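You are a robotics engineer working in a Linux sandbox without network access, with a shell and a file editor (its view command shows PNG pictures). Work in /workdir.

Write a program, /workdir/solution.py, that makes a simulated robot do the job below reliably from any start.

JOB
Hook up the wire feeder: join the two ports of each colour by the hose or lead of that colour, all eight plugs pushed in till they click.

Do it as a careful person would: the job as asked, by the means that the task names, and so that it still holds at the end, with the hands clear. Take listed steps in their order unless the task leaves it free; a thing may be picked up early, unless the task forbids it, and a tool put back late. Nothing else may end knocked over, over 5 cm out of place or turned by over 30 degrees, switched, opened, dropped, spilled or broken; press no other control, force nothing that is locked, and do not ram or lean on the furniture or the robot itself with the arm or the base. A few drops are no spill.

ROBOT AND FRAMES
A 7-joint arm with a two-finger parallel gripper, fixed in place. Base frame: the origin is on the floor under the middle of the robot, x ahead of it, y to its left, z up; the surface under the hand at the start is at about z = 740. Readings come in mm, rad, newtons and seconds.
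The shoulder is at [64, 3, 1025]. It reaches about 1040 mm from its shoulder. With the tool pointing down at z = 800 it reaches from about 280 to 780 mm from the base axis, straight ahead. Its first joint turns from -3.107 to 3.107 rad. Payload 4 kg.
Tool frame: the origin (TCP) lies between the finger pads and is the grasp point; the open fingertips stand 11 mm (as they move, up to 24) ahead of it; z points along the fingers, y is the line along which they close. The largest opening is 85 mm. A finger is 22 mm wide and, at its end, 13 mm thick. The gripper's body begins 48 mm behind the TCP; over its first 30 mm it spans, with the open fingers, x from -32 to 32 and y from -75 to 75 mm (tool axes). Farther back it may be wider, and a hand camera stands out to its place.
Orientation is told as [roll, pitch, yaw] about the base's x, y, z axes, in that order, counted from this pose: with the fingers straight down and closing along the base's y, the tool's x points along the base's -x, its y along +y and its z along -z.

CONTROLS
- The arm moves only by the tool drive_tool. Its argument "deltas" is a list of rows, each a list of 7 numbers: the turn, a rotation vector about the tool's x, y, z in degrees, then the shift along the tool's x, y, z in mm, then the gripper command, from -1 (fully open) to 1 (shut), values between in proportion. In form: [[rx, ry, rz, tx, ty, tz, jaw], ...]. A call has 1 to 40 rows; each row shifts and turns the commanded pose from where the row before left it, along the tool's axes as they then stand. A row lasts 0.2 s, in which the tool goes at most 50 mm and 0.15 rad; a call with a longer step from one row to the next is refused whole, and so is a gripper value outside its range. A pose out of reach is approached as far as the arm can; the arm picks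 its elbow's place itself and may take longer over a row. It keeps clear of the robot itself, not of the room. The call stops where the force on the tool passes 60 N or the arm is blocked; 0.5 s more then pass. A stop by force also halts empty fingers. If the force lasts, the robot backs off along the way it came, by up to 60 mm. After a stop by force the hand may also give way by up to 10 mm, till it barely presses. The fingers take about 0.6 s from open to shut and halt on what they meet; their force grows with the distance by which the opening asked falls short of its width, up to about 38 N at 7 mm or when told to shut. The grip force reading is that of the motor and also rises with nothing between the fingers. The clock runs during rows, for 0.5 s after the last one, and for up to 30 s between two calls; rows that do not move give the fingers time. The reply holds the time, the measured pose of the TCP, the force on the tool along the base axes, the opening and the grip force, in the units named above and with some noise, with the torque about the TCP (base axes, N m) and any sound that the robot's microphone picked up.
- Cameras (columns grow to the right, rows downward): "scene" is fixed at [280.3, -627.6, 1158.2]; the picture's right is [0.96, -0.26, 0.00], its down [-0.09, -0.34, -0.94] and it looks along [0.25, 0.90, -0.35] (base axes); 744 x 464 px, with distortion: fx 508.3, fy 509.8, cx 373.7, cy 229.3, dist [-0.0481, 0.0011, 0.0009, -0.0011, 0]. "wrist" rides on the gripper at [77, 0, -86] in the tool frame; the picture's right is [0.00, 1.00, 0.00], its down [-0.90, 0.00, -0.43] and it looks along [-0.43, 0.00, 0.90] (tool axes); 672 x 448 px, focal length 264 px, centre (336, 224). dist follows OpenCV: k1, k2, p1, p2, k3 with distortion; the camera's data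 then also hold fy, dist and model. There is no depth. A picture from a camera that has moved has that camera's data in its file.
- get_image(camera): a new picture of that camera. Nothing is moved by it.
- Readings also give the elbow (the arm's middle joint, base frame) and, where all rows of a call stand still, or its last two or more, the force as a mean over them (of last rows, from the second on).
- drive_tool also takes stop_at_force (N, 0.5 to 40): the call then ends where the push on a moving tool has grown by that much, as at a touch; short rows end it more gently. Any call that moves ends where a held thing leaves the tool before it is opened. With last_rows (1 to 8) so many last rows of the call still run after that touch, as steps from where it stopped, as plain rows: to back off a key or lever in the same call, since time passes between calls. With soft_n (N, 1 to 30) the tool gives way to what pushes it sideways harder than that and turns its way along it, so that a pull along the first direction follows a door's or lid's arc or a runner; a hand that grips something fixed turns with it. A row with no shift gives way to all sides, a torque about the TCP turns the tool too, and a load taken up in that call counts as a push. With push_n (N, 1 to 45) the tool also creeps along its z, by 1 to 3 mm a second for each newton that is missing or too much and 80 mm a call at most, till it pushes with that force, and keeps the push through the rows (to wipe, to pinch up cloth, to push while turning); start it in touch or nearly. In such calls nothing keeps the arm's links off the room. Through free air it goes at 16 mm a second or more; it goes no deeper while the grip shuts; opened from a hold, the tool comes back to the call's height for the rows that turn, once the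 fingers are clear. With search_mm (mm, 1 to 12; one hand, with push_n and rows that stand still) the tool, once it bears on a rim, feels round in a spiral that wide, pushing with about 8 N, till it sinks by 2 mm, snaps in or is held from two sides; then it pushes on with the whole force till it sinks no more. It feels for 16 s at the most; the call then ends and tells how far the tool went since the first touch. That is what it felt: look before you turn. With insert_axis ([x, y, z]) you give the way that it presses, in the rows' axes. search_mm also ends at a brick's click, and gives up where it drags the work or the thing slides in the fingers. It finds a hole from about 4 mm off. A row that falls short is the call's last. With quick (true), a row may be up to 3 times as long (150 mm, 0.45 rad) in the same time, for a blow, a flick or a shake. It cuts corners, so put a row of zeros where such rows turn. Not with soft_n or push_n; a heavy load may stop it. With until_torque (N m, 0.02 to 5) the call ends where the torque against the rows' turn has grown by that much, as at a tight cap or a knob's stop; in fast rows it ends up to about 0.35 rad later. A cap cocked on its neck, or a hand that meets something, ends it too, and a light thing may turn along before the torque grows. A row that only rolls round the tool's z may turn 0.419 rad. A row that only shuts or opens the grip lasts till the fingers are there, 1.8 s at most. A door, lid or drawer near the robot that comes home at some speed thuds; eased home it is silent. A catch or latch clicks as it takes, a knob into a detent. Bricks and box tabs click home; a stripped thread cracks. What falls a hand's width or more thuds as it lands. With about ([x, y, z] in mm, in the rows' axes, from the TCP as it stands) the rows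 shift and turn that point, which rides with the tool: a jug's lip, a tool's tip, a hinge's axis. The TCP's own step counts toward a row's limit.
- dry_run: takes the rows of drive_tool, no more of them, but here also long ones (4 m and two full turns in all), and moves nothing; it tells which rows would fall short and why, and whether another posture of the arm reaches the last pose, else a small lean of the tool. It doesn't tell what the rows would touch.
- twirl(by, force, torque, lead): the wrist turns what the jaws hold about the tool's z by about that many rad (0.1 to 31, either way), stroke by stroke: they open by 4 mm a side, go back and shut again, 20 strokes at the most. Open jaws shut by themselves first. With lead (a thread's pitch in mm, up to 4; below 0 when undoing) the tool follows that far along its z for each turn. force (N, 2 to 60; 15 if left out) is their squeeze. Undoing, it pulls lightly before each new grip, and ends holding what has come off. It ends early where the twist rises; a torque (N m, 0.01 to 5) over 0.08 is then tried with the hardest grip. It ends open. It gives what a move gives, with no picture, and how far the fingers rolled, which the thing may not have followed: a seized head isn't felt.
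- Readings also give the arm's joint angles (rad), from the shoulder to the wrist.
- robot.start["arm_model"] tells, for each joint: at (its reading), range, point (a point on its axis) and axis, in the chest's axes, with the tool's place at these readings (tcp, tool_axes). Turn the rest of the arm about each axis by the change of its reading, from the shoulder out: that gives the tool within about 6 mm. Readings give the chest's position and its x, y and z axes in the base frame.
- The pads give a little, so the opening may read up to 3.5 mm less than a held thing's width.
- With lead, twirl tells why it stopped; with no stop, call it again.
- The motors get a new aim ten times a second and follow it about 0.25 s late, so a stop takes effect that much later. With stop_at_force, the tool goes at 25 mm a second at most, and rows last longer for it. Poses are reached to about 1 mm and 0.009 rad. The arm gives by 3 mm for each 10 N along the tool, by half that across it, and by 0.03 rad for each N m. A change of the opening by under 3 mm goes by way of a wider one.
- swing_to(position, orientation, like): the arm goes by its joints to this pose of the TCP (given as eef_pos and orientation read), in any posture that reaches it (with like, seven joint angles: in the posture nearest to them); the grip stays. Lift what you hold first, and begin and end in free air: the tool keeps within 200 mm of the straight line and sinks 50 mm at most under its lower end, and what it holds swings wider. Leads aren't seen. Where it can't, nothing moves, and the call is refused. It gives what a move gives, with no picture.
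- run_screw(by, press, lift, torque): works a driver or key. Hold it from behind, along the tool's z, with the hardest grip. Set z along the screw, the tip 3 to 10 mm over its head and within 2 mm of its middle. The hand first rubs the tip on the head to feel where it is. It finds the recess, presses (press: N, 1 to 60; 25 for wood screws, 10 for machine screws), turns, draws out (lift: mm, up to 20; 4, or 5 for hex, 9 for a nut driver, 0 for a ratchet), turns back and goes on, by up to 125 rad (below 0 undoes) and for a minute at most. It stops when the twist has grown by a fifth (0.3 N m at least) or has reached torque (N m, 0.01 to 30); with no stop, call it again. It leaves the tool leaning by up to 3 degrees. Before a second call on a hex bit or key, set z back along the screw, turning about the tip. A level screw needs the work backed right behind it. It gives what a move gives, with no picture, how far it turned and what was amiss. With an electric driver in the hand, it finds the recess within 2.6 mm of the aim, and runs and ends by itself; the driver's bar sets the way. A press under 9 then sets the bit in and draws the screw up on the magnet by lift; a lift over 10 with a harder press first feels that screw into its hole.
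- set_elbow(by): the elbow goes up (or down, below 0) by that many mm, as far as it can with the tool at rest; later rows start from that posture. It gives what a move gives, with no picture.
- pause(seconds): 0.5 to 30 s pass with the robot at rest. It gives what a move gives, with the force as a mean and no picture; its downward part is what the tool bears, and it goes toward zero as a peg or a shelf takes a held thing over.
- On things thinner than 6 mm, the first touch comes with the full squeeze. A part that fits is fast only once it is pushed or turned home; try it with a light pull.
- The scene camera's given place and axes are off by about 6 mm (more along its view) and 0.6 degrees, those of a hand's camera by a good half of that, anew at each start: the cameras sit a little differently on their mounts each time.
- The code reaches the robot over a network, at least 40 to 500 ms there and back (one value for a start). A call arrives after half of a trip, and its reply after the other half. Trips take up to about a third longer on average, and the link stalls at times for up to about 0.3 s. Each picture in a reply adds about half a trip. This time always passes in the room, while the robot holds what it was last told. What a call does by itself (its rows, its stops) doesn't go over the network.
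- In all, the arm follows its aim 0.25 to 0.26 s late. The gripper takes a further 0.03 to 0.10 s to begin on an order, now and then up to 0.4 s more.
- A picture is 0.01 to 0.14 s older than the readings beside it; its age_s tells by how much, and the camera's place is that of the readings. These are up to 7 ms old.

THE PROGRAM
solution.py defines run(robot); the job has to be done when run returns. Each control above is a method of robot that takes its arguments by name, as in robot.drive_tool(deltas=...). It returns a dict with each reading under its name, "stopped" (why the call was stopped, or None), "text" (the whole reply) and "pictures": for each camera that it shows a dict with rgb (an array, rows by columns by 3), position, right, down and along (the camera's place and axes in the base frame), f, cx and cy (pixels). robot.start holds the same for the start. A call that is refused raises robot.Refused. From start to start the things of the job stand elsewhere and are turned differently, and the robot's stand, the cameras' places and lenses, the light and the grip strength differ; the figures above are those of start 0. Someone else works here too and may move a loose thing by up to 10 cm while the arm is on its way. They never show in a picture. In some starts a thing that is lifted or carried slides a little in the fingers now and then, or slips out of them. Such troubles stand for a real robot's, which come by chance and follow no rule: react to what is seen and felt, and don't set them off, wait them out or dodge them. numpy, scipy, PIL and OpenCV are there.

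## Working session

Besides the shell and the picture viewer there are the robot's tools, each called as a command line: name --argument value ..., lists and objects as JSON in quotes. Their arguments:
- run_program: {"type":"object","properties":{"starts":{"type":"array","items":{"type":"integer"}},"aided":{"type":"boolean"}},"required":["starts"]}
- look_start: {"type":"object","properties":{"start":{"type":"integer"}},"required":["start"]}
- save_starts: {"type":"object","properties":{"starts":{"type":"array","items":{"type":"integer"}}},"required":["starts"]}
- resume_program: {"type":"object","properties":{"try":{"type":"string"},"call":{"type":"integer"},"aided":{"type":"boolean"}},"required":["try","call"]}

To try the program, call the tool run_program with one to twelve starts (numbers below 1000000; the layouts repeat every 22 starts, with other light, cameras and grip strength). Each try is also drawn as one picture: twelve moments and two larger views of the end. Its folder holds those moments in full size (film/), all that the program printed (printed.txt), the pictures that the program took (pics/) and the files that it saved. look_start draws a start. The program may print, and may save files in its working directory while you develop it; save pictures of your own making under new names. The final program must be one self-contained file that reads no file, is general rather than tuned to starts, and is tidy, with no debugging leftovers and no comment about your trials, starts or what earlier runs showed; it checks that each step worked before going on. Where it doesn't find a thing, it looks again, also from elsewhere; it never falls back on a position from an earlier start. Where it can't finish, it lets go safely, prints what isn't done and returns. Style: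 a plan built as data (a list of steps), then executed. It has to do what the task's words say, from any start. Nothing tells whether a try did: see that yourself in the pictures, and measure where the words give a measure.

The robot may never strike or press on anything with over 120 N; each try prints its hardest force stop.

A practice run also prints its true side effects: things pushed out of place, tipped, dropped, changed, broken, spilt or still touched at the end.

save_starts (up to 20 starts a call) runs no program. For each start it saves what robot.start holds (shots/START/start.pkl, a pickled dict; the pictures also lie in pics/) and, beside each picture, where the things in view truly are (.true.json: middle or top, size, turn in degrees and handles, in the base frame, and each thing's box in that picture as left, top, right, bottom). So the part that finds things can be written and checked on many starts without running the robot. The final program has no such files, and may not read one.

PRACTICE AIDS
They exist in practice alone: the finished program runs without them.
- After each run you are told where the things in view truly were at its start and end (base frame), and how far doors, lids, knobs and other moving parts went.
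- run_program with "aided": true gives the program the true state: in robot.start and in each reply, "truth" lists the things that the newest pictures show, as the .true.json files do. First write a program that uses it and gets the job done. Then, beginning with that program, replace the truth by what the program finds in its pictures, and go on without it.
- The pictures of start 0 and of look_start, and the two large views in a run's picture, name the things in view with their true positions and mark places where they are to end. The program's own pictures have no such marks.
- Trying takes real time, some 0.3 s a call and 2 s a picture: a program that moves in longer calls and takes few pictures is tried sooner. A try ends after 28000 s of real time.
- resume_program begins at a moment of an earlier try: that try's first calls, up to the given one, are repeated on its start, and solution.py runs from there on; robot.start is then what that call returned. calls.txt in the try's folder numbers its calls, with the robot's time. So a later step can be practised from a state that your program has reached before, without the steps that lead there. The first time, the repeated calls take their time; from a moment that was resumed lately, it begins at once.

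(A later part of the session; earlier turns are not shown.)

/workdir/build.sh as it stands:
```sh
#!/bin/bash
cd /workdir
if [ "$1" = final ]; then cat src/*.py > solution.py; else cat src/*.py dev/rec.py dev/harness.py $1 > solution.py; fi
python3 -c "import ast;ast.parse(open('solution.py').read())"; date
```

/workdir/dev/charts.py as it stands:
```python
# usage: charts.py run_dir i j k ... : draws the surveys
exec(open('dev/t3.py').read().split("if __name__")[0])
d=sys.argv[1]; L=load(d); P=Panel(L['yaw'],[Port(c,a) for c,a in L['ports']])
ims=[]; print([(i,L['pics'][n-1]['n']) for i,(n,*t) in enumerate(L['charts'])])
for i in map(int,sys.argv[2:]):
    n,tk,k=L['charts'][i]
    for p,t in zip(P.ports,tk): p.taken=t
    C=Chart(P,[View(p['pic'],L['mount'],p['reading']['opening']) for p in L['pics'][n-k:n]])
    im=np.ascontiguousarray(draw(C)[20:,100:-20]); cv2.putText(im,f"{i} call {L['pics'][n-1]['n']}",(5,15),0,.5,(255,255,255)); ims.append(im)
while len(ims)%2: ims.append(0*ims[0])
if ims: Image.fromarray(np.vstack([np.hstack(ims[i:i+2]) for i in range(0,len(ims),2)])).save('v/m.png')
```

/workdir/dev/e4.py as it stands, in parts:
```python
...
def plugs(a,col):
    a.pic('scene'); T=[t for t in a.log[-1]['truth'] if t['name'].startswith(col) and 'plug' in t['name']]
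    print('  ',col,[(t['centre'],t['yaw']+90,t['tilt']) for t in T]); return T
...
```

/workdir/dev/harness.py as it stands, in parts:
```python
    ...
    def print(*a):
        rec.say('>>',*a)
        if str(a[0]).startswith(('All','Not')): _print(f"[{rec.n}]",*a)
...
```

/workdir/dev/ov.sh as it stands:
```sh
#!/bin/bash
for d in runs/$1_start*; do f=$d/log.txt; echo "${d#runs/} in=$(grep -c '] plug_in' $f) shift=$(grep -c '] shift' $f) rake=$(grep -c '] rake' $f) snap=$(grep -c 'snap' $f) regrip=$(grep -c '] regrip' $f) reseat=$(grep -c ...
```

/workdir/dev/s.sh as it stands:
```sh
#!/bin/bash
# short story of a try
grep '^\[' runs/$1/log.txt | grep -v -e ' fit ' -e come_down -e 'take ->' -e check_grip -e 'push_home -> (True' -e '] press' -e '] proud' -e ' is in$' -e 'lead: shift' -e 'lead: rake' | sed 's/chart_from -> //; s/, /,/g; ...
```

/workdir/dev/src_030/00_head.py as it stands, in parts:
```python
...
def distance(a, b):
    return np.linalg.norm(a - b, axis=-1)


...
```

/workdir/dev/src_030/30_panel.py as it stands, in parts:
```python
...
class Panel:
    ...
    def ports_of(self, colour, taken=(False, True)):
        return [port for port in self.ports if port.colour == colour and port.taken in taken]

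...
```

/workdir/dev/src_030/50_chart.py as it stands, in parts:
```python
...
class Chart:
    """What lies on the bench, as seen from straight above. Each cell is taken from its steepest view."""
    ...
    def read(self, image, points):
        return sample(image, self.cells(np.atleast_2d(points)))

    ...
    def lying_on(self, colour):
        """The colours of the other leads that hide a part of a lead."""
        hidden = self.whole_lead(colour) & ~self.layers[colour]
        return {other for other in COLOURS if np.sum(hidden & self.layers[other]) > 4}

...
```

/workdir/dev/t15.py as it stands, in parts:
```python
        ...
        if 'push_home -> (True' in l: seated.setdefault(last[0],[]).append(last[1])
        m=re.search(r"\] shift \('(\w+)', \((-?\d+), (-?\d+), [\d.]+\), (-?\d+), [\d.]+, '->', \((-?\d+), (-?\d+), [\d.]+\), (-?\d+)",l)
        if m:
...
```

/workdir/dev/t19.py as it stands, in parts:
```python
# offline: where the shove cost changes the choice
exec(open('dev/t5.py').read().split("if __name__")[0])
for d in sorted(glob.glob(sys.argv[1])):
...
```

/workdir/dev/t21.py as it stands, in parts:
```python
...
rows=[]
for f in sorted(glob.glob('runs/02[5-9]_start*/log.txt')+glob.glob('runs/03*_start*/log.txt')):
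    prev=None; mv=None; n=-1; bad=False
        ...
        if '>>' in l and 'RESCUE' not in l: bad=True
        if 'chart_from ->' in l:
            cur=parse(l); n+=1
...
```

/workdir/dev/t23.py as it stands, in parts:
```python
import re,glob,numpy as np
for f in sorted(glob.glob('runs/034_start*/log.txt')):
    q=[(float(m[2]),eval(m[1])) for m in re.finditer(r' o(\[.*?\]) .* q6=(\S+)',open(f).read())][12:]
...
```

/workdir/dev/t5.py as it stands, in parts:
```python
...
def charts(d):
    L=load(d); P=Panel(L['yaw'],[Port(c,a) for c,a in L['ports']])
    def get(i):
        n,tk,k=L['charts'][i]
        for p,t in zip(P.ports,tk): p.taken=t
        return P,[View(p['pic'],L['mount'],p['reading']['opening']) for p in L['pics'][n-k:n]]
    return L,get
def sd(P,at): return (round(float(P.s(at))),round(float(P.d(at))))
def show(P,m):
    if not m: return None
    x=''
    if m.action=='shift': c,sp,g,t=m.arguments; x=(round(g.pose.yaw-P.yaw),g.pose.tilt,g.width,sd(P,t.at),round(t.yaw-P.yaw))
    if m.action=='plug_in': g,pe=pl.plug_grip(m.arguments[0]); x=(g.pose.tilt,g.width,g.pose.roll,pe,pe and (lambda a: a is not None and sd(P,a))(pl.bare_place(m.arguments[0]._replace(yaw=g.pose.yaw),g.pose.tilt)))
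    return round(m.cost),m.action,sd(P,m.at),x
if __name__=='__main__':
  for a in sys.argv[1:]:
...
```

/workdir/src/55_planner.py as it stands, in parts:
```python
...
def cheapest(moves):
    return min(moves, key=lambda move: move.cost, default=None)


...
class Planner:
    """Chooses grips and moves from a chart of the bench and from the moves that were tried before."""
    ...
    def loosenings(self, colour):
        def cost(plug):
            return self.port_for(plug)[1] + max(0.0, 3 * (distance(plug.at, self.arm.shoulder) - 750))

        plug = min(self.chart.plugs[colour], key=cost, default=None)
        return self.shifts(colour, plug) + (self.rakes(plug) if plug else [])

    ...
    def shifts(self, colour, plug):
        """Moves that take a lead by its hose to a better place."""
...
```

View /workdir/v/m.png

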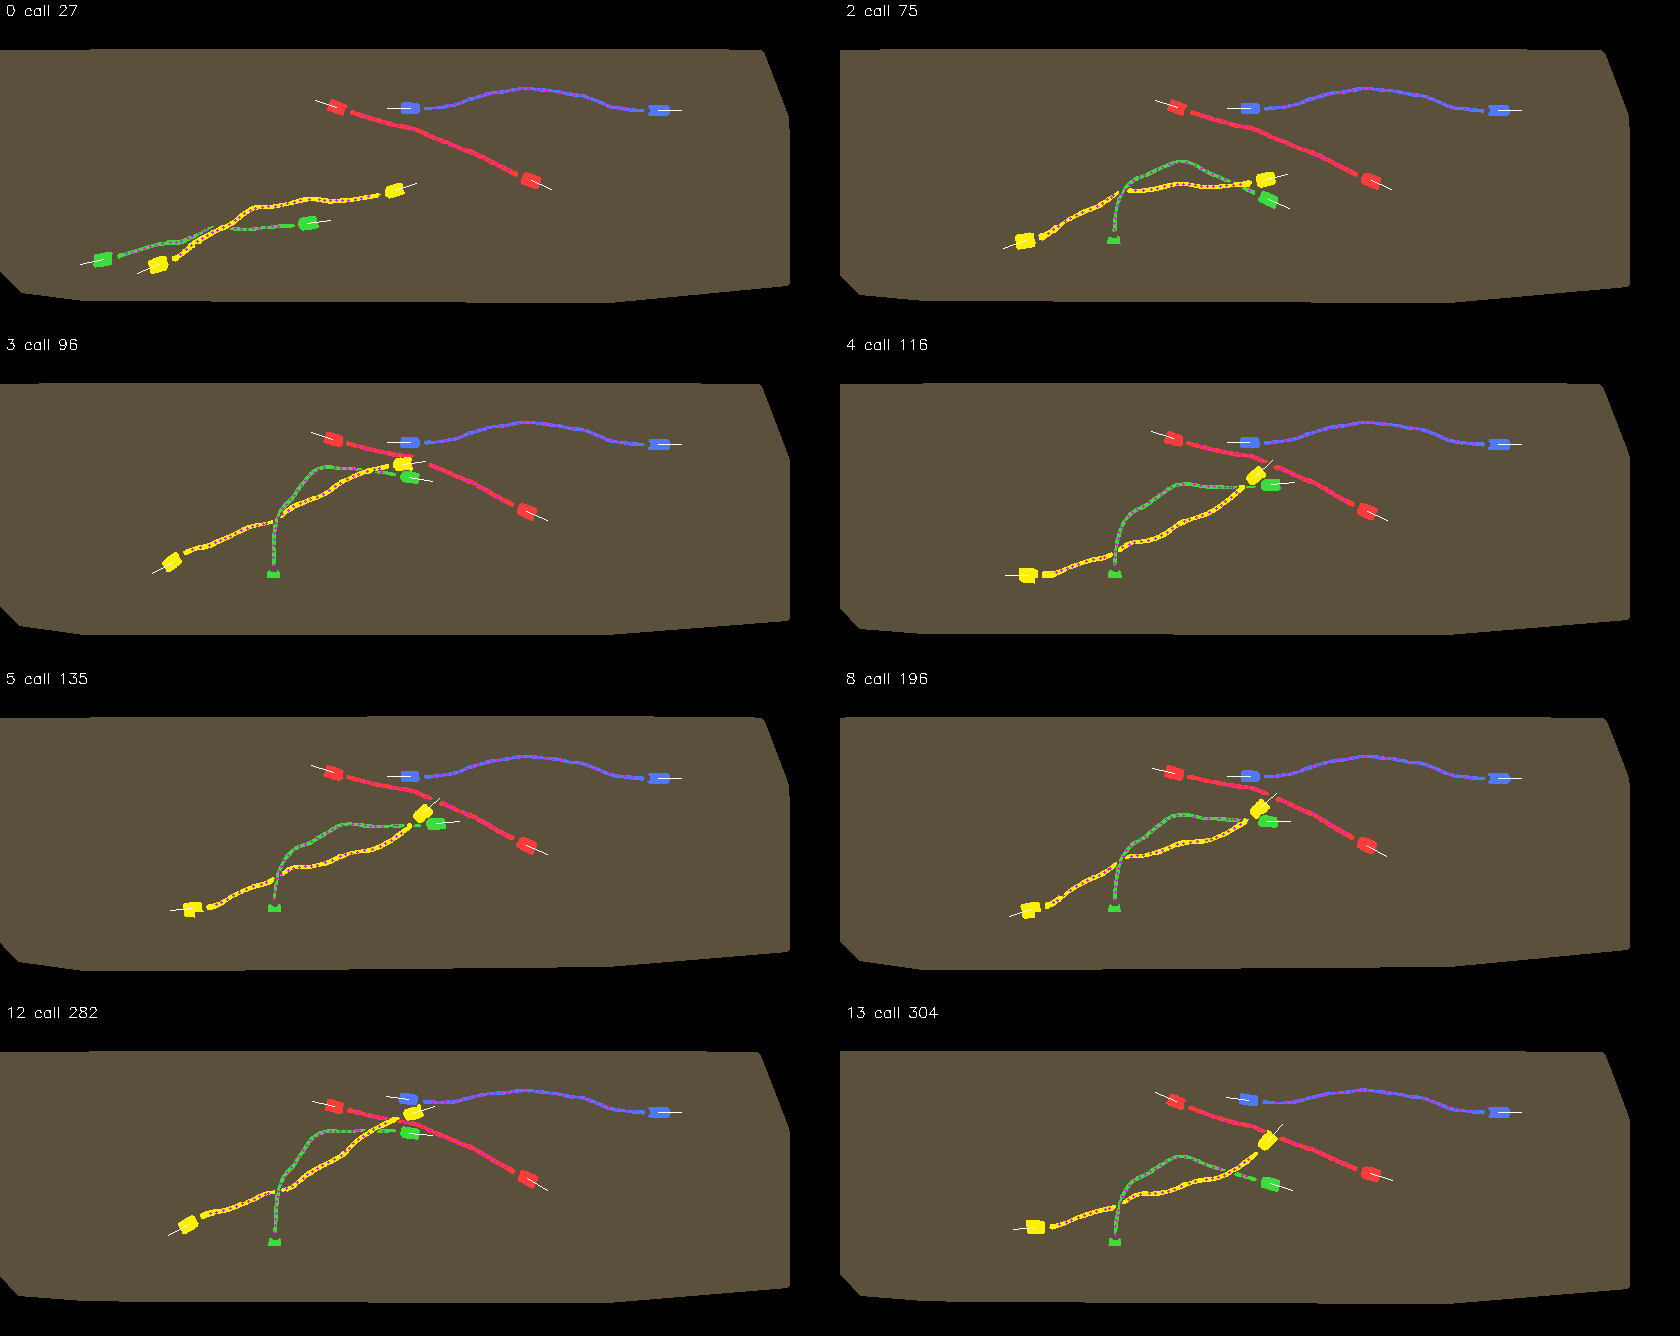

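```bash
cd /workdir && cat dev/lib.py | head -20 && cat > dev/t25.py <<'EOF'
exec(open('dev/t5.py').read().split("if __name__")[0])
import re,glob
from multiprocessing import Pool
def job(f):
    global pl
    out=[]; n=-1; todo=[]
    for l in open(f+'/log.txt'):
        if 'chart_from ->' in l: n+=1
        m=re.search(r"\] shift \('(\w+)'",l)
        if m: todo.append((n,m[1]))
    if not todo: return out
    L,get=charts(f)
    for i,c in todo:
        P,V=get(i); C=Chart(P,V); pl=Planner(arm,C,[])
        on=[o for o in C.lying_on(c) if not P.ports_of(o,[True])]
        if not on or not C.plugs[c]: continue
        own=cheapest(pl.loosenings(c)); plug=C.plugs[c][0]
        for o in on:
            end=min(C.plugs[o],key=lambda e:distance(e.at,plug.at),default=None)
            m=cheapest(pl.shifts(o,end))
            out.append(f"{f[5:]}:{i} {c} {[sd(P,p.at) for p in C.plugs[c]]} own {own and show(P,own)[:3]} | {o} end {end and sd(P,end.at)} {m and show(P,m)} goal {m and sd(P,m.goal)}")
    return out
with Pool(6) as p:
    for o in p.map(job,sorted(glob.glob('runs/02[6-9]_start*')+glob.glob('runs/030_start*'))):
        for l in o: print(l.replace(', ',','))
EOF
nproc; time python3 dev/t25.py
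```

```text
import glob,pickle,sys,json
for f in sorted(glob.glob('/workdir/src/*.py')): exec(compile(open(f).read(),f,'exec'))
from PIL import Image
np.set_printoptions(precision=2,suppress=True,linewidth=200)
def load(d):
    L=pickle.load(open(d+'/log.pkl','rb'))
    for p in L['pics']: p['pic']['rgb']=cv2.imdecode(p['pic'].pop('jpg'),1)
    return L
2multiprocessing.pool.RemoteTraceback: 
"""
Traceback (most recent call last):
  File "/workdir/dev/t25.py", line 12, in job
    L,get=charts(f)
          ~~~~~~^^^
  File "<string>", line 7, in charts
  File "<string>", line 6, in load
FileNotFoundError: [Errno 2] No such file or directory: 'runs/026_start107/log.pkl'
"""

The above exception was the direct cause of the following exception:

Traceback (most recent call last):
  File "/workdir/dev/t25.py", line 24, in <module>
    for o in p.map(job,sorted(glob.glob('runs/02[6-9]_start*')+glob.glob('runs/030_start*'))):
             ~~~~~^^^^^^^^^^^^^^^^^^^^^^^^^^^^^^^^^^^^^^^^^^^^^^^^^^^^^^^^^^^^^^^^^^^^^^^^^^^
FileNotFoundError: [Errno 2] No such file or directory: 'runs/026_start107/log.pkl'

real	2m43.180s
user	4m30.938s
sys	0m14.080s
```

```bash
cd /workdir && df -h . | tail -1; ls runs/*/log.pkl | cut -d_ -f1 | sort | uniq -c | tail -8; sed -i "s#sorted(glob.glob('runs/02\[6-9\]_start\*')+glob.glob('runs/030_start\*'))#[f[:-8] for f in sorted(glob.glob('runs/02[6-9]_start*/log.pkl')+glob.glob('runs/030_start*/log.pkl'))]#; s/Pool(6)/Pool(2)/" dev/t25.py; time python3 dev/t25.py
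```

```text
/dev/vda        252G  6.9G   75G   9% /
      6 runs/025
     10 runs/026
     11 runs/027
     12 runs/028
     12 runs/029
     12 runs/030
      1 runs/031
      4 runs/032
030_start204:2 green [(73,71)] own (882,'shift',(-51,126)) | yellow end (68,101) (832,'shift',(-47,93),(-98,12.0,20.0,(86,166),-98)) goal (195,174)
030_start204:3 green [(44,155)] own (787,'shift',(-93,167)) | yellow end (34,175) (729,'shift',(-77,135),(-56,12.0,22.0,(-5,69),-56)) goal (102,107)
030_start204:4 green [(77,144)] own (658,'shift',(-55,145)) | yellow end (52,157) (654,'shift',(-27,98),(110,12.0,22.0,(28,84),83)) goal (130,100)
030_start204:5 green [(84,137)] own (691,'shift',(-80,124)) | yellow end (63,152) (701,'shift',(-44,92),(105,12.0,22.0,(13,91),78)) goal (141,95)
030_start204:6 green [(68,130)] own (777,'shift',(-48,145)) | yellow end (61,153) (698,'shift',(-50,102),(102,12.0,22.0,(12,89),81)) goal (139,96)
030_start204:7 green [(62,140)] own (769,'shift',(-70,156)) | yellow end (54,163) (701,'shift',(-62,117),(104,12.0,22.0,(2,92),89)) goal (132,106)
030_start204:8 green [(71,140)] own (767,'shift',(-56,149)) | yellow end (58,159) (685,'shift',(-56,108),(100,12.0,22.0,(6,109),73)) goal (136,102)
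030_start204:9 green [(60,158)] own (768,'shift',(-70,162)) | yellow end (47,177) (686,'shift',(-59,126),(101,12.0,22.0,(-17,106),80)) goal (105,115)
030_start204:10 green [(80,155)] own (889,'shift',(-35,142)) | yellow end (61,167) (756,'shift',(-33,114),(98,12.0,20.0,(6,102),71)) goal (120,105)
030_start204:11 green [(64,157)] own (767,'shift',(-61,158)) | yellow end (60,178) (659,'shift',(-60,117),(114,12.0,22.0,(-40,96),93)) goal (99,110)
030_start204:12 green [(44,174)] own (734,'shift',(-99,168)) | yellow end (49,203) (616,'shift',(-69,134),(119,12.0,22.0,(74,117),116)) goal (199,181)
real	2m12.982s
user	4m8.488s
sys	0m9.507s
```

```bash
cd /workdir && ./build.sh && rm -rf dev/src_035 && cp -r src dev/src_035 && rm -f runs/02[56]_start*/log.pkl
```

```text
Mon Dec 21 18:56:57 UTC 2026
```

run_program --starts '[260,253,255,247,258,261,256,250,248,263,244,251]'

```text
start 260: the program ran to its end; ended at 806 s after 376 calls; force stops 0; side effects: none; picture: runs/035_start260/film.png
truly, at the start (base frame, mm): red water hose middle [627.0, 449.0, 744.0]; red hose plug middle [666.0, 607.0, 749.0], turned -12.0 degrees; red hose plug middle [597.0, 290.0, 749.0], turned 168.0 degrees; blue water hose middle [511.0, 471.0, 744.0]; blue hose plug middle [521.0, 664.0, 749.0], turned 2.0 degrees; blue hose plug middle [533.0, 279.0, 749.0], turned -178.0 degrees; green gas hose middle [575.0, -6.0, 744.0]; green hose plug middle [571.0, 157.0, 749.0], turned 3.0 degrees; green hose plug middle [588.0, -168.0, 749.0], turned -177.0 degrees; yellow control lead middle [444.0, -7.0, 744.0]; yellow plug middle [502.0, 177.0, 749.0], turned -13.0 degrees; yellow plug middle [418.0, -198.0, 749.0], turned 167.0 degrees
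truly, at the end (base frame, mm): red water hose middle [547.0, 325.0, 770.0]; red hose plug middle [637.0, 365.0, 780.0], turned -91.0 degrees; red hose plug middle [637.0, 287.0, 779.0], turned -90.0 degrees; blue water hose middle [541.0, 327.0, 767.0]; blue hose plug middle [638.0, 425.0, 780.0], turned -90.0 degrees; blue hose plug middle [638.0, 229.0, 780.0], turned -90.0 degrees; green gas hose middle [547.0, 80.0, 769.0]; green hose plug middle [637.0, 113.0, 780.0], turned -91.0 degrees; green hose plug middle [637.0, 40.0, 780.0], turned -90.0 degrees; yellow control lead middle [543.0, 65.0, 768.0]; yellow plug middle [637.0, 170.0, 780.0], turned -89.0 degrees; yellow plug middle [637.0, -40.0, 780.0], turned -90.0 degrees
[376] All eight plugs are in.

start 253: the program ran to its end; ended at 767 s after 383 calls; force stops 0; side effects: none; picture: runs/035_start253/film.png
truly, at the start (base frame, mm): red water hose middle [641.0, 456.0, 744.0]; red hose plug middle [688.0, 611.0, 749.0], turned -15.0 degrees; red hose plug middle [603.0, 298.0, 749.0], turned 165.0 degrees; blue water hose middle [432.0, 347.0, 744.0]; blue hose plug middle [499.0, 529.0, 749.0], turned -15.0 degrees; blue hose plug middle [396.0, 158.0, 749.0], turned 165.0 degrees; green gas hose middle [602.0, 2.0, 744.0]; green hose plug middle [581.0, 163.0, 749.0], turned 9.0 degrees; green hose plug middle [632.0, -158.0, 749.0], turned -171.0 degrees; yellow control lead middle [467.0, 78.0, 744.0]; yellow plug middle [465.0, 271.0, 749.0], turned 6.0 degrees; yellow plug middle [502.0, -112.0, 749.0], turned -175.0 degrees
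truly, at the end (base frame, mm): red water hose middle [547.0, 325.0, 772.0]; red hose plug middle [638.0, 365.0, 780.0], turned -90.0 degrees; red hose plug middle [638.0, 287.0, 780.0], turned -90.0 degrees; blue water hose middle [541.0, 327.0, 768.0]; blue hose plug middle [638.0, 425.0, 780.0], turned -90.0 degrees; blue hose plug middle [637.0, 229.0, 780.0], turned -91.0 degrees; green gas hose middle [546.0, 80.0, 770.0]; green hose plug middle [637.0, 113.0, 780.0], turned -91.0 degrees; green hose plug middle [637.0, 40.0, 780.0], turned -90.0 degrees; yellow control lead middle [543.0, 64.0, 764.0]; yellow plug middle [637.0, 171.0, 779.0], turned -90.0 degrees; yellow plug middle [637.0, -40.0, 780.0], turned -91.0 degrees
[383] All eight plugs are in.

start 255: the program ran to its end; ended at 787 s after 378 calls; force stops 0; side effects: none; picture: runs/035_start255/film.png
truly, at the start (base frame, mm): red water hose middle [581.0, 456.0, 744.0]; red hose plug middle [568.0, 618.0, 749.0], turned 6.0 degrees; red hose plug middle [603.0, 294.0, 749.0], turned -174.0 degrees; blue water hose middle [488.0, 470.0, 744.0]; blue hose plug middle [503.0, 662.0, 749.0], turned 0.0 degrees; blue hose plug middle [506.0, 277.0, 749.0], turned -180.0 degrees; green gas hose middle [563.0, 3.0, 744.0]; green hose plug middle [570.0, 165.0, 749.0], turned -1.0 degrees; green hose plug middle [565.0, -159.0, 749.0], turned 179.0 degrees; yellow control lead middle [493.0, -68.0, 744.0]; yellow plug middle [452.0, 121.0, 749.0], turned 17.0 degrees; yellow plug middle [564.0, -247.0, 749.0], turned -163.0 degrees
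truly, at the end (base frame, mm): red water hose middle [547.0, 325.0, 770.0]; red hose plug middle [638.0, 365.0, 780.0], turned -90.0 degrees; red hose plug middle [637.0, 287.0, 780.0], turned -90.0 degrees; blue water hose middle [541.0, 326.0, 766.0]; blue hose plug middle [638.0, 425.0, 780.0], turned -90.0 degrees; blue hose plug middle [638.0, 229.0, 780.0], turned -90.0 degrees; green gas hose middle [547.0, 79.0, 768.0]; green hose plug middle [638.0, 113.0, 780.0], turned -90.0 degrees; green hose plug middle [637.0, 40.0, 780.0], turned -90.0 degrees; yellow control lead middle [542.0, 65.0, 771.0]; yellow plug middle [637.0, 170.0, 780.0], turned -89.0 degrees; yellow plug middle [637.0, -40.0, 780.0], turned -90.0 degrees
[378] All eight plugs are in.

start 247: the program ran to its end; ended at 612 s after 314 calls; force stops 0; side effects: none; picture: runs/035_start247/film.png
truly, at the start (base frame, mm): red water hose middle [579.0, 393.0, 744.0]; red hose plug middle [597.0, 554.0, 749.0], turned -5.0 degrees; red hose plug middle [571.0, 230.0, 749.0], turned 175.0 degrees; blue water hose middle [424.0, 337.0, 744.0]; blue hose plug middle [478.0, 522.0, 749.0], turned -11.0 degrees; blue hose plug middle [402.0, 145.0, 749.0], turned 169.0 degrees; green gas hose middle [600.0, -13.0, 744.0]; green hose plug middle [583.0, 148.0, 749.0], turned 8.0 degrees; green hose plug middle [625.0, -174.0, 749.0], turned -172.0 degrees; yellow control lead middle [449.0, 35.0, 744.0]; yellow plug middle [514.0, 217.0, 749.0], turned -15.0 degrees; yellow plug middle [416.0, -156.0, 749.0], turned 165.0 degrees
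truly, at the end (base frame, mm): red water hose middle [547.0, 324.0, 771.0]; red hose plug middle [637.0, 365.0, 780.0], turned -90.0 degrees; red hose plug middle [638.0, 287.0, 780.0], turned -90.0 degrees; blue water hose middle [542.0, 327.0, 766.0]; blue hose plug middle [638.0, 425.0, 780.0], turned 90.0 degrees; blue hose plug middle [638.0, 229.0, 780.0], turned 90.0 degrees; green gas hose middle [547.0, 80.0, 767.0]; green hose plug middle [638.0, 113.0, 780.0], turned -90.0 degrees; green hose plug middle [638.0, 40.0, 780.0], turned -90.0 degrees; yellow control lead middle [542.0, 66.0, 770.0]; yellow plug middle [637.0, 170.0, 780.0], turned -89.0 degrees; yellow plug middle [637.0, -40.0, 780.0], turned -91.0 degrees
[314] All eight plugs are in.

start 258: the program ran to its end; ended at 662 s after 284 calls; force stops 0; side effects: none; picture: runs/035_start258/film.png
truly, at the start (base frame, mm): red water hose middle [347.0, 406.0, 744.0]; red hose plug middle [227.0, 516.0, 749.0], turned 49.0 degrees; red hose plug middle [473.0, 303.0, 749.0], turned -131.0 degrees; blue water hose middle [251.0, 271.0, 744.0]; blue hose plug middle [100.0, 391.0, 749.0], turned 57.0 degrees; blue hose plug middle [421.0, 179.0, 749.0], turned -124.0 degrees; green gas hose middle [643.0, 120.0, 744.0]; green hose plug middle [522.0, 230.0, 749.0], turned 49.0 degrees; green hose plug middle [768.0, 18.0, 749.0], turned -131.0 degrees; yellow control lead middle [446.0, 40.0, 744.0]; yellow plug middle [334.0, 197.0, 749.0], turned 40.0 degrees; yellow plug middle [583.0, -97.0, 749.0], turned -140.0 degrees
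truly, at the end (base frame, mm): red water hose middle [369.0, 334.0, 772.0]; red hose plug middle [405.0, 426.0, 780.0], turned -45.0 degrees; red hose plug middle [460.0, 371.0, 780.0], turned -45.0 degrees; blue water hose middle [362.0, 331.0, 766.0]; blue hose plug middle [362.0, 468.0, 780.0], turned -45.0 degrees; blue hose plug middle [500.0, 330.0, 780.0], turned -46.0 degrees; green gas hose middle [543.0, 159.0, 768.0]; green hose plug middle [583.0, 248.0, 780.0], turned -45.0 degrees; green hose plug middle [635.0, 196.0, 780.0], turned -45.0 degrees; yellow control lead middle [549.0, 147.0, 771.0]; yellow plug middle [542.0, 289.0, 780.0], turned -44.0 degrees; yellow plug middle [691.0, 140.0, 780.0], turned -45.0 degrees
[284] All eight plugs are in.

start 261: the program ran to its end; ended at 1038 s after 524 calls; force stops 0; side effects: hu blue lead a on the floor; hu blue lead b on the floor; picture: runs/035_start261/film.png
truly, at the start (base frame, mm): red water hose middle [334.0, 397.0, 744.0]; red hose plug middle [219.0, 513.0, 749.0], turned 46.0 degrees; red hose plug middle [455.0, 289.0, 749.0], turned -134.0 degrees; blue water hose middle [395.0, 101.0, 744.0]; blue hose plug middle [289.0, 264.0, 749.0], turned 42.0 degrees; blue hose plug middle [512.0, -55.0, 749.0], turned -150.0 degrees; green gas hose middle [451.0, 126.0, 744.0]; green hose plug middle [357.0, 257.0, 749.0], turned 35.0 degrees; green hose plug middle [561.0, 6.0, 749.0], turned -138.0 degrees; yellow control lead middle [633.0, 75.0, 744.0]; yellow plug middle [504.0, 219.0, 749.0], turned 46.0 degrees; yellow plug middle [783.0, -46.0, 749.0], turned -134.0 degrees
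truly, at the end (base frame, mm): red water hose middle [369.0, 333.0, 771.0]; red hose plug middle [405.0, 426.0, 780.0], turned -45.0 degrees; red hose plug middle [460.0, 370.0, 780.0], turned -44.0 degrees; blue water hose middle [136.0, 138.0, 82.0]; green gas hose middle [543.0, 159.0, 768.0]; green hose plug middle [583.0, 248.0, 780.0], turned -45.0 degrees; green hose plug middle [635.0, 196.0, 780.0], turned -45.0 degrees; yellow control lead middle [549.0, 147.0, 771.0]; yellow plug middle [542.0, 289.0, 780.0], turned -45.0 degrees; yellow plug middle [691.0, 140.0, 780.0], turned -46.0 degrees
[524] Not done: a blue port has no plug; a blue port has no plug.

start 256: the program ran to its end; ended at 759 s after 355 calls; force stops 0; side effects: none; picture: runs/035_start256/film.png
truly, at the start (base frame, mm): red water hose middle [585.0, 373.0, 744.0]; red hose plug middle [611.0, 534.0, 749.0], turned -7.0 degrees; red hose plug middle [570.0, 212.0, 749.0], turned 173.0 degrees; blue water hose middle [474.0, 468.0, 744.0]; blue hose plug middle [502.0, 659.0, 749.0], turned -4.0 degrees; blue hose plug middle [477.0, 275.0, 749.0], turned 176.0 degrees; green gas hose middle [527.0, 1.0, 744.0]; green hose plug middle [470.0, 153.0, 749.0], turned 22.0 degrees; green hose plug middle [592.0, -148.0, 749.0], turned -158.0 degrees; yellow control lead middle [601.0, -63.0, 744.0]; yellow plug middle [626.0, 128.0, 749.0], turned -3.0 degrees; yellow plug middle [608.0, -256.0, 749.0], turned 177.0 degrees
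truly, at the end (base frame, mm): red water hose middle [547.0, 324.0, 771.0]; red hose plug middle [637.0, 365.0, 780.0], turned -90.0 degrees; red hose plug middle [637.0, 287.0, 780.0], turned -89.0 degrees; blue water hose middle [540.0, 327.0, 768.0]; blue hose plug middle [637.0, 425.0, 780.0], turned -89.0 degrees; blue hose plug middle [637.0, 230.0, 780.0], turned -91.0 degrees; green gas hose middle [546.0, 80.0, 771.0]; green hose plug middle [637.0, 113.0, 780.0], turned -91.0 degrees; green hose plug middle [637.0, 40.0, 780.0], turned -90.0 degrees; yellow control lead middle [542.0, 69.0, 767.0]; yellow plug middle [637.0, 171.0, 780.0], turned -89.0 degrees; yellow plug middle [637.0, -39.0, 780.0], turned -91.0 degrees
[355] All eight plugs are in.

start 250: the program ran to its end; ended at 635 s after 299 calls; force stops 0; side effects: none; picture: runs/035_start250/film.png
truly, at the start (base frame, mm): red water hose middle [614.0, 376.0, 744.0]; red hose plug middle [664.0, 531.0, 749.0], turned -16.0 degrees; red hose plug middle [573.0, 219.0, 749.0], turned 164.0 degrees; blue water hose middle [401.0, 331.0, 744.0]; blue hose plug middle [426.0, 523.0, 749.0], turned -2.0 degrees; blue hose plug middle [410.0, 138.0, 749.0], turned 178.0 degrees; green gas hose middle [486.0, 4.0, 744.0]; green hose plug middle [491.0, 166.0, 749.0], turned 0.0 degrees; green hose plug middle [491.0, -159.0, 749.0], turned 180.0 degrees; yellow control lead middle [620.0, -15.0, 744.0]; yellow plug middle [623.0, 178.0, 749.0], turned 4.0 degrees; yellow plug middle [649.0, -206.0, 749.0], turned -176.0 degrees
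truly, at the end (base frame, mm): red water hose middle [547.0, 325.0, 771.0]; red hose plug middle [638.0, 365.0, 780.0], turned -90.0 degrees; red hose plug middle [638.0, 287.0, 780.0], turned -90.0 degrees; blue water hose middle [541.0, 327.0, 768.0]; blue hose plug middle [638.0, 425.0, 780.0], turned -90.0 degrees; blue hose plug middle [637.0, 229.0, 780.0], turned -91.0 degrees; green gas hose middle [547.0, 79.0, 767.0]; green hose plug middle [638.0, 113.0, 780.0], turned -90.0 degrees; green hose plug middle [637.0, 40.0, 780.0], turned -90.0 degrees; yellow control lead middle [543.0, 65.0, 771.0]; yellow plug middle [638.0, 171.0, 780.0], turned -90.0 degrees; yellow plug middle [637.0, -40.0, 780.0], turned -90.0 degrees
[299] All eight plugs are in.

start 248: the program ran to its end; ended at 734 s after 322 calls; force stops 0; side effects: none; picture: runs/035_start248/film.png
truly, at the start (base frame, mm): red water hose middle [362.0, 264.0, 744.0]; red hose plug middle [299.0, 414.0, 749.0], turned 24.0 degrees; red hose plug middle [433.0, 118.0, 749.0], turned -156.0 degrees; blue water hose middle [212.0, 324.0, 744.0]; blue hose plug middle [89.0, 473.0, 749.0], turned 45.0 degrees; blue hose plug middle [359.0, 198.0, 749.0], turned -136.0 degrees; green gas hose middle [709.0, 124.0, 744.0]; green hose plug middle [578.0, 221.0, 749.0], turned 55.0 degrees; green hose plug middle [844.0, 35.0, 749.0], turned -125.0 degrees; yellow control lead middle [614.0, 172.0, 746.0]; yellow plug middle [451.0, 278.0, 749.0], turned 62.0 degrees; yellow plug middle [792.0, 99.0, 749.0], turned -118.0 degrees
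truly, at the end (base frame, mm): red water hose middle [369.0, 334.0, 771.0]; red hose plug middle [405.0, 426.0, 780.0], turned -45.0 degrees; red hose plug middle [460.0, 371.0, 780.0], turned -45.0 degrees; blue water hose middle [363.0, 331.0, 767.0]; blue hose plug middle [362.0, 469.0, 780.0], turned -45.0 degrees; blue hose plug middle [501.0, 330.0, 780.0], turned -46.0 degrees; green gas hose middle [542.0, 159.0, 772.0]; green hose plug middle [583.0, 248.0, 780.0], turned -45.0 degrees; green hose plug middle [635.0, 196.0, 780.0], turned -45.0 degrees; yellow control lead middle [550.0, 150.0, 775.0]; yellow plug middle [542.0, 289.0, 780.0], turned 135.0 degrees; yellow plug middle [691.0, 140.0, 780.0], turned 135.0 degrees
[322] All eight plugs are in.

start 263: the program ran to its end; ended at 708 s after 350 calls; force stops 0; side effects: none; picture: runs/035_start263/film.png
truly, at the start (base frame, mm): red water hose middle [358.0, 461.0, 744.0]; red hose plug middle [278.0, 602.0, 749.0], turned 31.0 degrees; red hose plug middle [446.0, 324.0, 749.0], turned -149.0 degrees; blue water hose middle [273.0, 317.0, 744.0]; blue hose plug middle [146.0, 462.0, 749.0], turned 46.0 degrees; blue hose plug middle [423.0, 195.0, 749.0], turned -134.0 degrees; green gas hose middle [633.0, 147.0, 744.0]; green hose plug middle [506.0, 249.0, 749.0], turned 53.0 degrees; green hose plug middle [765.0, 52.0, 749.0], turned -127.0 degrees; yellow control lead middle [566.0, 2.0, 744.0]; yellow plug middle [411.0, 118.0, 749.0], turned 58.0 degrees; yellow plug middle [737.0, -87.0, 749.0], turned -122.0 degrees
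truly, at the end (base frame, mm): red water hose middle [367.0, 336.0, 772.0]; red hose plug middle [404.0, 426.0, 780.0], turned -46.0 degrees; red hose plug middle [460.0, 371.0, 780.0], turned -45.0 degrees; blue water hose middle [363.0, 330.0, 768.0]; blue hose plug middle [362.0, 468.0, 780.0], turned -44.0 degrees; blue hose plug middle [501.0, 330.0, 780.0], turned -46.0 degrees; green gas hose middle [542.0, 160.0, 768.0]; green hose plug middle [583.0, 248.0, 780.0], turned -45.0 degrees; green hose plug middle [635.0, 196.0, 780.0], turned -45.0 degrees; yellow control lead middle [549.0, 147.0, 771.0]; yellow plug middle [542.0, 289.0, 780.0], turned -44.0 degrees; yellow plug middle [691.0, 140.0, 780.0], turned -45.0 degrees
[350] All eight plugs are in.

start 244: the program ran to its end; ended at 848 s after 414 calls; force stops 0; side effects: none; picture: runs/035_start244/film.png
truly, at the start (base frame, mm): red water hose middle [593.0, 437.0, 744.0]; red hose plug middle [576.0, 598.0, 749.0], turned 8.0 degrees; red hose plug middle [620.0, 276.0, 749.0], turned -172.0 degrees; blue water hose middle [502.0, 466.0, 744.0]; blue hose plug middle [489.0, 659.0, 749.0], turned 9.0 degrees; blue hose plug middle [547.0, 278.0, 749.0], turned -171.0 degrees; green gas hose middle [628.0, -33.0, 744.0]; green hose plug middle [625.0, 129.0, 749.0], turned 2.0 degrees; green hose plug middle [639.0, -196.0, 749.0], turned -178.0 degrees; yellow control lead middle [430.0, -36.0, 744.0]; yellow plug middle [461.0, 155.0, 749.0], turned -5.0 degrees; yellow plug middle [430.0, -229.0, 749.0], turned 175.0 degrees
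truly, at the end (base frame, mm): red water hose middle [547.0, 326.0, 770.0]; red hose plug middle [638.0, 365.0, 780.0], turned -90.0 degrees; red hose plug middle [637.0, 287.0, 779.0], turned -89.0 degrees; blue water hose middle [541.0, 327.0, 767.0]; blue hose plug middle [638.0, 425.0, 780.0], turned -90.0 degrees; blue hose plug middle [638.0, 229.0, 780.0], turned -90.0 degrees; green gas hose middle [547.0, 78.0, 768.0]; green hose plug middle [637.0, 113.0, 780.0], turned -90.0 degrees; green hose plug middle [637.0, 39.0, 780.0], turned -89.0 degrees; yellow control lead middle [542.0, 65.0, 771.0]; yellow plug middle [637.0, 170.0, 780.0], turned -89.0 degrees; yellow plug middle [637.0, -40.0, 780.0], turned -91.0 degrees
[414] All eight plugs are in.

start 251: the program ran to its end; ended at 775 s after 349 calls; force stops 0; side effects: none; picture: runs/035_start251/film.png
truly, at the start (base frame, mm): red water hose middle [577.0, 449.0, 744.0]; red hose plug middle [574.0, 612.0, 749.0], turned 3.0 degrees; red hose plug middle [589.0, 287.0, 749.0], turned -177.0 degrees; blue water hose middle [474.0, 436.0, 744.0]; blue hose plug middle [435.0, 625.0, 749.0], turned 17.0 degrees; blue hose plug middle [544.0, 256.0, 749.0], turned -164.0 degrees; green gas hose middle [620.0, -65.0, 744.0]; green hose plug middle [608.0, 97.0, 749.0], turned 6.0 degrees; green hose plug middle [641.0, -226.0, 749.0], turned -174.0 degrees; yellow control lead middle [472.0, 80.0, 744.0]; yellow plug middle [436.0, 270.0, 749.0], turned 16.0 degrees; yellow plug middle [539.0, -101.0, 749.0], turned -164.0 degrees
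truly, at the end (base frame, mm): red water hose middle [548.0, 330.0, 769.0]; red hose plug middle [638.0, 365.0, 780.0], turned -90.0 degrees; red hose plug middle [638.0, 287.0, 780.0], turned -90.0 degrees; blue water hose middle [539.0, 326.0, 768.0]; blue hose plug middle [638.0, 424.0, 780.0], turned -89.0 degrees; blue hose plug middle [638.0, 229.0, 780.0], turned -91.0 degrees; green gas hose middle [547.0, 73.0, 767.0]; green hose plug middle [637.0, 113.0, 780.0], turned -90.0 degrees; green hose plug middle [637.0, 39.0, 780.0], turned -89.0 degrees; yellow control lead middle [542.0, 65.0, 770.0]; yellow plug middle [637.0, 170.0, 780.0], turned -89.0 degrees; yellow plug middle [637.0, -40.0, 780.0], turned -90.0 degrees
[349] All eight plugs are in.
```

```bash
cd /workdir && dev/ov.sh 035 5; sed -i "s#glob.glob('runs/02\[5-9\]_start\*/log.txt')+glob.glob('runs/03\*_start\*/log.txt')#glob.glob('runs/%s_start*/log.txt'%sys.argv[2])#" dev/t21.py; python3 dev/t21.py gryb 035
```

```text
035_start244 in=12 shift=5 rake=0 snap=8 regrip=0 reseat=0 thud=0 proud=-0.2 -0.2 -0.3 -0.3 0.1 0.9 -0.1 -0.1 
      [78 160s] >> RESCUE red plug_in 200 (613, 25, 749.1)
      [82 169s] >> connect: the red plug does not lie as it was charted
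      [92 184s] >> RESCUE red plug_in 400 (613, 26, 749.1)
      [96 193s] >> connect: the red plug does not lie as it was charted
      [106 208s] >> RESCUE red plug_in 600 (613, 25, 749.1)
035_start247 in=10 shift=2 rake=0 snap=8 regrip=1 reseat=0 thud=0 proud=0.6 0.5 0.7 0.5 0.5 0.2 0.4 0.7 
      [235 471s] >> connect: something is under the fingers beside the blue plug
      [254 498s] >> connect: something is under the fingers beside the blue plug
035_start248 in=8 shift=2 rake=1 snap=8 regrip=2 reseat=0 thud=0 proud=0.1 0.2 0.1 -0.1 0.2 0.3 0.4 0.1 
035_start250 in=8 shift=2 rake=0 snap=8 regrip=1 reseat=0 thud=0 proud=-0.1 0.4 -0.3 -0.1 -0.0 -0.3 -0.0 -0.1 
035_start251 in=8 shift=4 rake=0 snap=8 regrip=1 reseat=0 thud=0 proud=-0.1 0.4 0.3 -0.1 0.2 -0.1 0.0 0.0 
      [89 207s] >> connect: the hand or the lead has snagged
035_start253 in=8 shift=4 rake=0 snap=8 regrip=2 reseat=2 thud=0 proud=-0.0 -0.1 0.4 0.6 0.1 0.1 0.3 -0.1 
      [276 553s] >> connect: a plug stood proud of its port
      [373 753s] >> inspect: a plug stood proud of its port
035_start255 in=9 shift=5 rake=0 snap=8 regrip=0 reseat=0 thud=0 proud=-0.0 0.0 -0.1 -0.3 0.3 0.6 0.4 0.1 
      [233 492s] >> connect: something is under the fingers beside the blue plug
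      [245 515s] >> connect: the blue hose does not lie as it was charted
035_start256 in=8 shift=4 rake=0 snap=8 regrip=1 reseat=0 thud=0 proud=0.7 0.2 0.5 0.1 0.3 0.4 0.5 0.3 
035_start258 in=8 shift=2 rake=0 snap=8 regrip=0 reseat=0 thud=0 proud=0.2 0.0 0.1 -0.1 0.5 -0.1 -0.1 0.3 
035_start260 in=9 shift=4 rake=1 snap=8 regrip=2 reseat=0 thud=0 proud=-0.6 -0.5 -0.1 -0.4 0.4 0.7 0.4 0.1 
      [171 370s] >> RESCUE yellow plug_in 0 (-270, 296, 749.4)
      [260 557s] >> connect: something is under the fingers beside the blue plug
035_start261 in=6 shift=1 rake=0 snap=6 regrip=0 reseat=0 thud=1 proud=0.1 0.1 -0.2 -0.1 0.1 -0.3 -0.1 -0.0 
      [224 525s] >> connect: there is no place to take hold of the blue lead
      [240 552s] >> connect: there is no place to take hold of the blue lead
      [256 579s] >> connect: there is no place to take hold of the blue lead
      [272 607s] >> connect: there is no place to take hold of the blue lead
      [288 634s] >> connect: there is no place to take hold of the blue lead
035_start263 in=8 shift=5 rake=0 snap=8 regrip=0 reseat=0 thud=0 proud=0.0 0.2 0.1 -0.2 0.4 0.2 0.6 -0.0 
g 12
 L2 push229 d13/25 -> (226,83)
 L5 push29 d68/27 -> (204,210)
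 L6 push-22 d89/-14 -> None
 L8 push47 d160/161 -> (148,278)
 L9 push261 d13/43 -> (216,62)
 L11 push42 d69/21 -> (224,143)
 L13 push46 d82/87 -> (215,171)
 L14 push34 d178/63 -> None
 L16 push23 d69/47 -> (185,238)
 L18 push3 d195/65 -> (167,261)
 L19 push161 d169/200 -> (141,282)
 L21 push28 d133/18 -> (223,90)
r 12
 L2 push294 d98/206 -> None
 L5 push49 d80/56 -> (225,146)
 L6 push155 d209/100 -> (196,224)
 L8 push61 d77/-10 -> (202,209)
 L9 push-13 d71/88 -> (209,212)
 L11 push-20 d46/-36 -> (223,147)
 L13 push248 d83/49 -> (203,192)
 L14 push69 d81/41 -> (218,171)
 L16 push50 d54/76 -> (222,167)
 L18 push241 d-13/53 -> (229,58)
 L19 push48 d75/84 -> None
 L21 push212 d-21/56 -> (215,37)
y 11
 L2 push-22 d196/221 -> None
 L5 push107 d242/140 -> (254,246)
 L6 push78 d145/104 -> (311,128)
 L8 push160 d3/28 -> (237,235)
 L9 push93 d213/115 -> None
 L11 push44 d249/184 -> (261,236)
 L13 push-58 d207/103 -> None
 L16 push75 d229/265 -> None
 L18 push-28 d279/278 -> None
 L19 push191 d81/91 -> (270,163)
 L21 push-35 d226/143 -> None
b 10
 L2 push229 d163/106 -> (264,166)
 L6 push-13 d208/210 -> None
 L8 push85 d241/237 -> None
 L9 push-15 d173/231 -> (258,224)
 L11 push74 d248/172 -> None
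 L13 push12 d199/2 -> (263,147)
 L14 push-54 d174/150 -> None
 L16 push44 d179/254 -> None
 L18 push237 d134/151 -> (255,223)
 L21 push35 d162/172 -> None
```

```bash
cd /workdir && dev/s.sh 035_start261 34 | grep -v -e hold; grep -n thud runs/035_start261/log.txt | cut -c1-200; python3 dev/charts.py runs/035_start261 0 1 2 3; dev/s.sh 035_start260 36 | grep -v -e hold -e measure
```

```text
[27 64s] r[(354,84,90),(40,75,-84)] g[(75,169,78),(-235,199,-90)] b[(-243,276,-102),(127,211,84)] y[(-430,81,-84),(-57,91,90)]
[27 64s] plug_in ('red',(40,75,749),'->',(88,0,780))
[31 72s] measure -> ((40,77,749),0,'tilt',12.0,'w',28.0,'roll',0.0,'perch',False)
[53 120s] r[] g[(74,169,78),(-235,199,-90)] b[(-243,279,-108),(126,209,84)] y[(-429,81,-84),(-57,91,90)]
[53 120s] shift ('red',(158,264,766),152,22.0,'->',(250,165,766),90)
[75 176s] r[(309,168,96)] g[(75,168,78),(-234,200,-90)] b[(125,209,84),(-243,277,-108)] y[(-431,81,-90),(-56,91,90)]
[75 176s] plug_in ('red',(309,168,749),'->',(166,0,780))
[79 185s] measure -> ((309,168,749),0,'tilt',12.0,'w',28.0,'roll',0.0,'perch',False)
[103 242s] g[(75,169,78),(-234,200,-90)] b[(127,209,84),(-243,278,-108)] y[(-58,91,90),(-430,81,-84)]
[103 242s] plug_in ('green',(75,169,749),'->',(-86,0,780))
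[107 251s] measure -> ((75,168,749),0,'tilt',12.0,'w',28.0,'roll',0.0,'perch',False)
[130 311s] g[(-227,282,-132)] b[] y[(-430,82,-90),(-58,91,90)]
[130 311s] plug_in ('green',(-227,282,749),'->',(-159,0,780))
[134 321s] measure -> ((-224,282,749),0,'tilt',12.0,'w',28.0,'roll',0.0,'perch',False)
[159 381s] b[] y[(-430,81,-84),(-56,91,90)]
[159 381s] plug_in ('yellow',(-430,81,749),'->',(-239,0,780))
[163 390s] measure -> ((-429,82,749),0,'tilt',12.0,'w',28.0,'roll',0.0,'perch',False)
[187 447s] b[] y[(31,163,90)]
[187 447s] plug_in ('yellow',(31,163,749),'->',(-28,0,780))
[191 455s] measure -> ((31,163,749),0,'tilt',12.0,'w',28.0,'roll',0.0,'perch',False)
[216 510s] b[]
[224 525s] b[]
[232 537s] b[]
[240 552s] b[]
[248 564s] b[]
[256 579s] b[]
159:   115 282.9 drive 13 stop_at_force=8.0 p[552.0, 217.1, 796.0] o[0.0, -12.0, 45.1] F[0.5, -0.5, 0.1] w17.7 q6=-0.562 q7=-0.023 heard: thud, thud | 
[(0, 27), (1, 53), (2, 75), (3, 103), (4, 130), (5, 159), (6, 187), (7, 216), (8, 224), (9, 232), (10, 240), (11, 248), (12, 256), (13, 264), (14, 272), (15, 280), (16, 288), (17, 296), (18, 304), (19, 321), (20, 329), (21, 337), (22, 345), (23, 353), (24, 361), (25, 369), (26, 377), (27, 385), (28, 393), (29, 401), (30, 409), (31, 426), (32, 434), (33, 442), (34, 450), (35, 458), (36, 466), (37, 474), (38, 482), (39, 490), (40, 498), (41, 506), (42, 514)]
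[27 66s] r[(99,53,-96),(407,-13,78)] g[(-360,64,-84),(-50,80,90)] b[(460,130,90),(89,119,-84)] y[(-391,232,-102),(-28,151,78)]
[27 66s] plug_in ('red',(407,-13,749),'->',(166,0,780))
[38 91s] regrip (358,60,750)
[44 117s] regrip (166,26,780)
[57 137s] r[(-63,58,-66)] g[(-364,64,-84),(-53,83,90)] b[(461,132,90),(85,146,-96)] y[(-392,232,-102),(-29,150,78)]
[57 137s] rake ((-63,58,749),(-63,35,767))
[76 170s] r[(-62,105,-78)] g[(-364,63,-84),(-58,123,108)] b[(462,131,90),(85,146,-90)] y[(-391,232,-102),(-29,152,78)]
[76 170s] shift ('red',(29,129,766),107,22.0,'->',(84,196,766),56)
[95 210s] r[(2,252,-120)] g[(-367,67,-78),(-81,193,120)] b[(462,131,90),(85,146,-90)] y[(-435,280,-96),(-56,281,96)]
[95 210s] shift ('red',(35,234,766),61,22.0,'->',(-46,125,766),90)
[117 255s] r[(-69,131,-84)] g[(-366,65,-72),(-81,193,120)] b[(461,132,90),(85,146,-90)] y[(-436,280,-96),(-57,281,96)]
[117 255s] plug_in ('red',(-69,131,749),'->',(88,0,780))
[146 315s] g[(-367,65,-72),(-83,195,126)] b[(461,132,90),(86,147,-96)] y[(-436,280,-96),(-56,280,96)]
[146 315s] plug_in ('green',(-83,195,749),'->',(-86,0,780))
[171 370s] g[(-253,261,-126)] b[(462,131,90),(85,148,-96)] y[(-434,278,-96),(-56,279,96)]
[171 370s] >> RESCUE yellow plug_in 0 (-270,296,749)
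[171 370s] plug_in ('yellow',(-56,279,749),'->',(-28,0,780))
[201 433s] g[] b[(461,132,90),(86,147,-96)] y[]
[201 433s] shift ('green',(-130,277,765),22,20.0,'->',(-255,165,765),90)
[222 481s] g[(-278,197,-96)] b[(462,132,90),(85,147,-96)] y[]
[222 481s] plug_in ('green',(-278,197,749),'->',(-159,0,780))
[252 543s] b[(461,132,90),(85,148,-96)] y[]
[252 543s] plug_in ('blue',(85,148,749),'->',(30,0,780))
```

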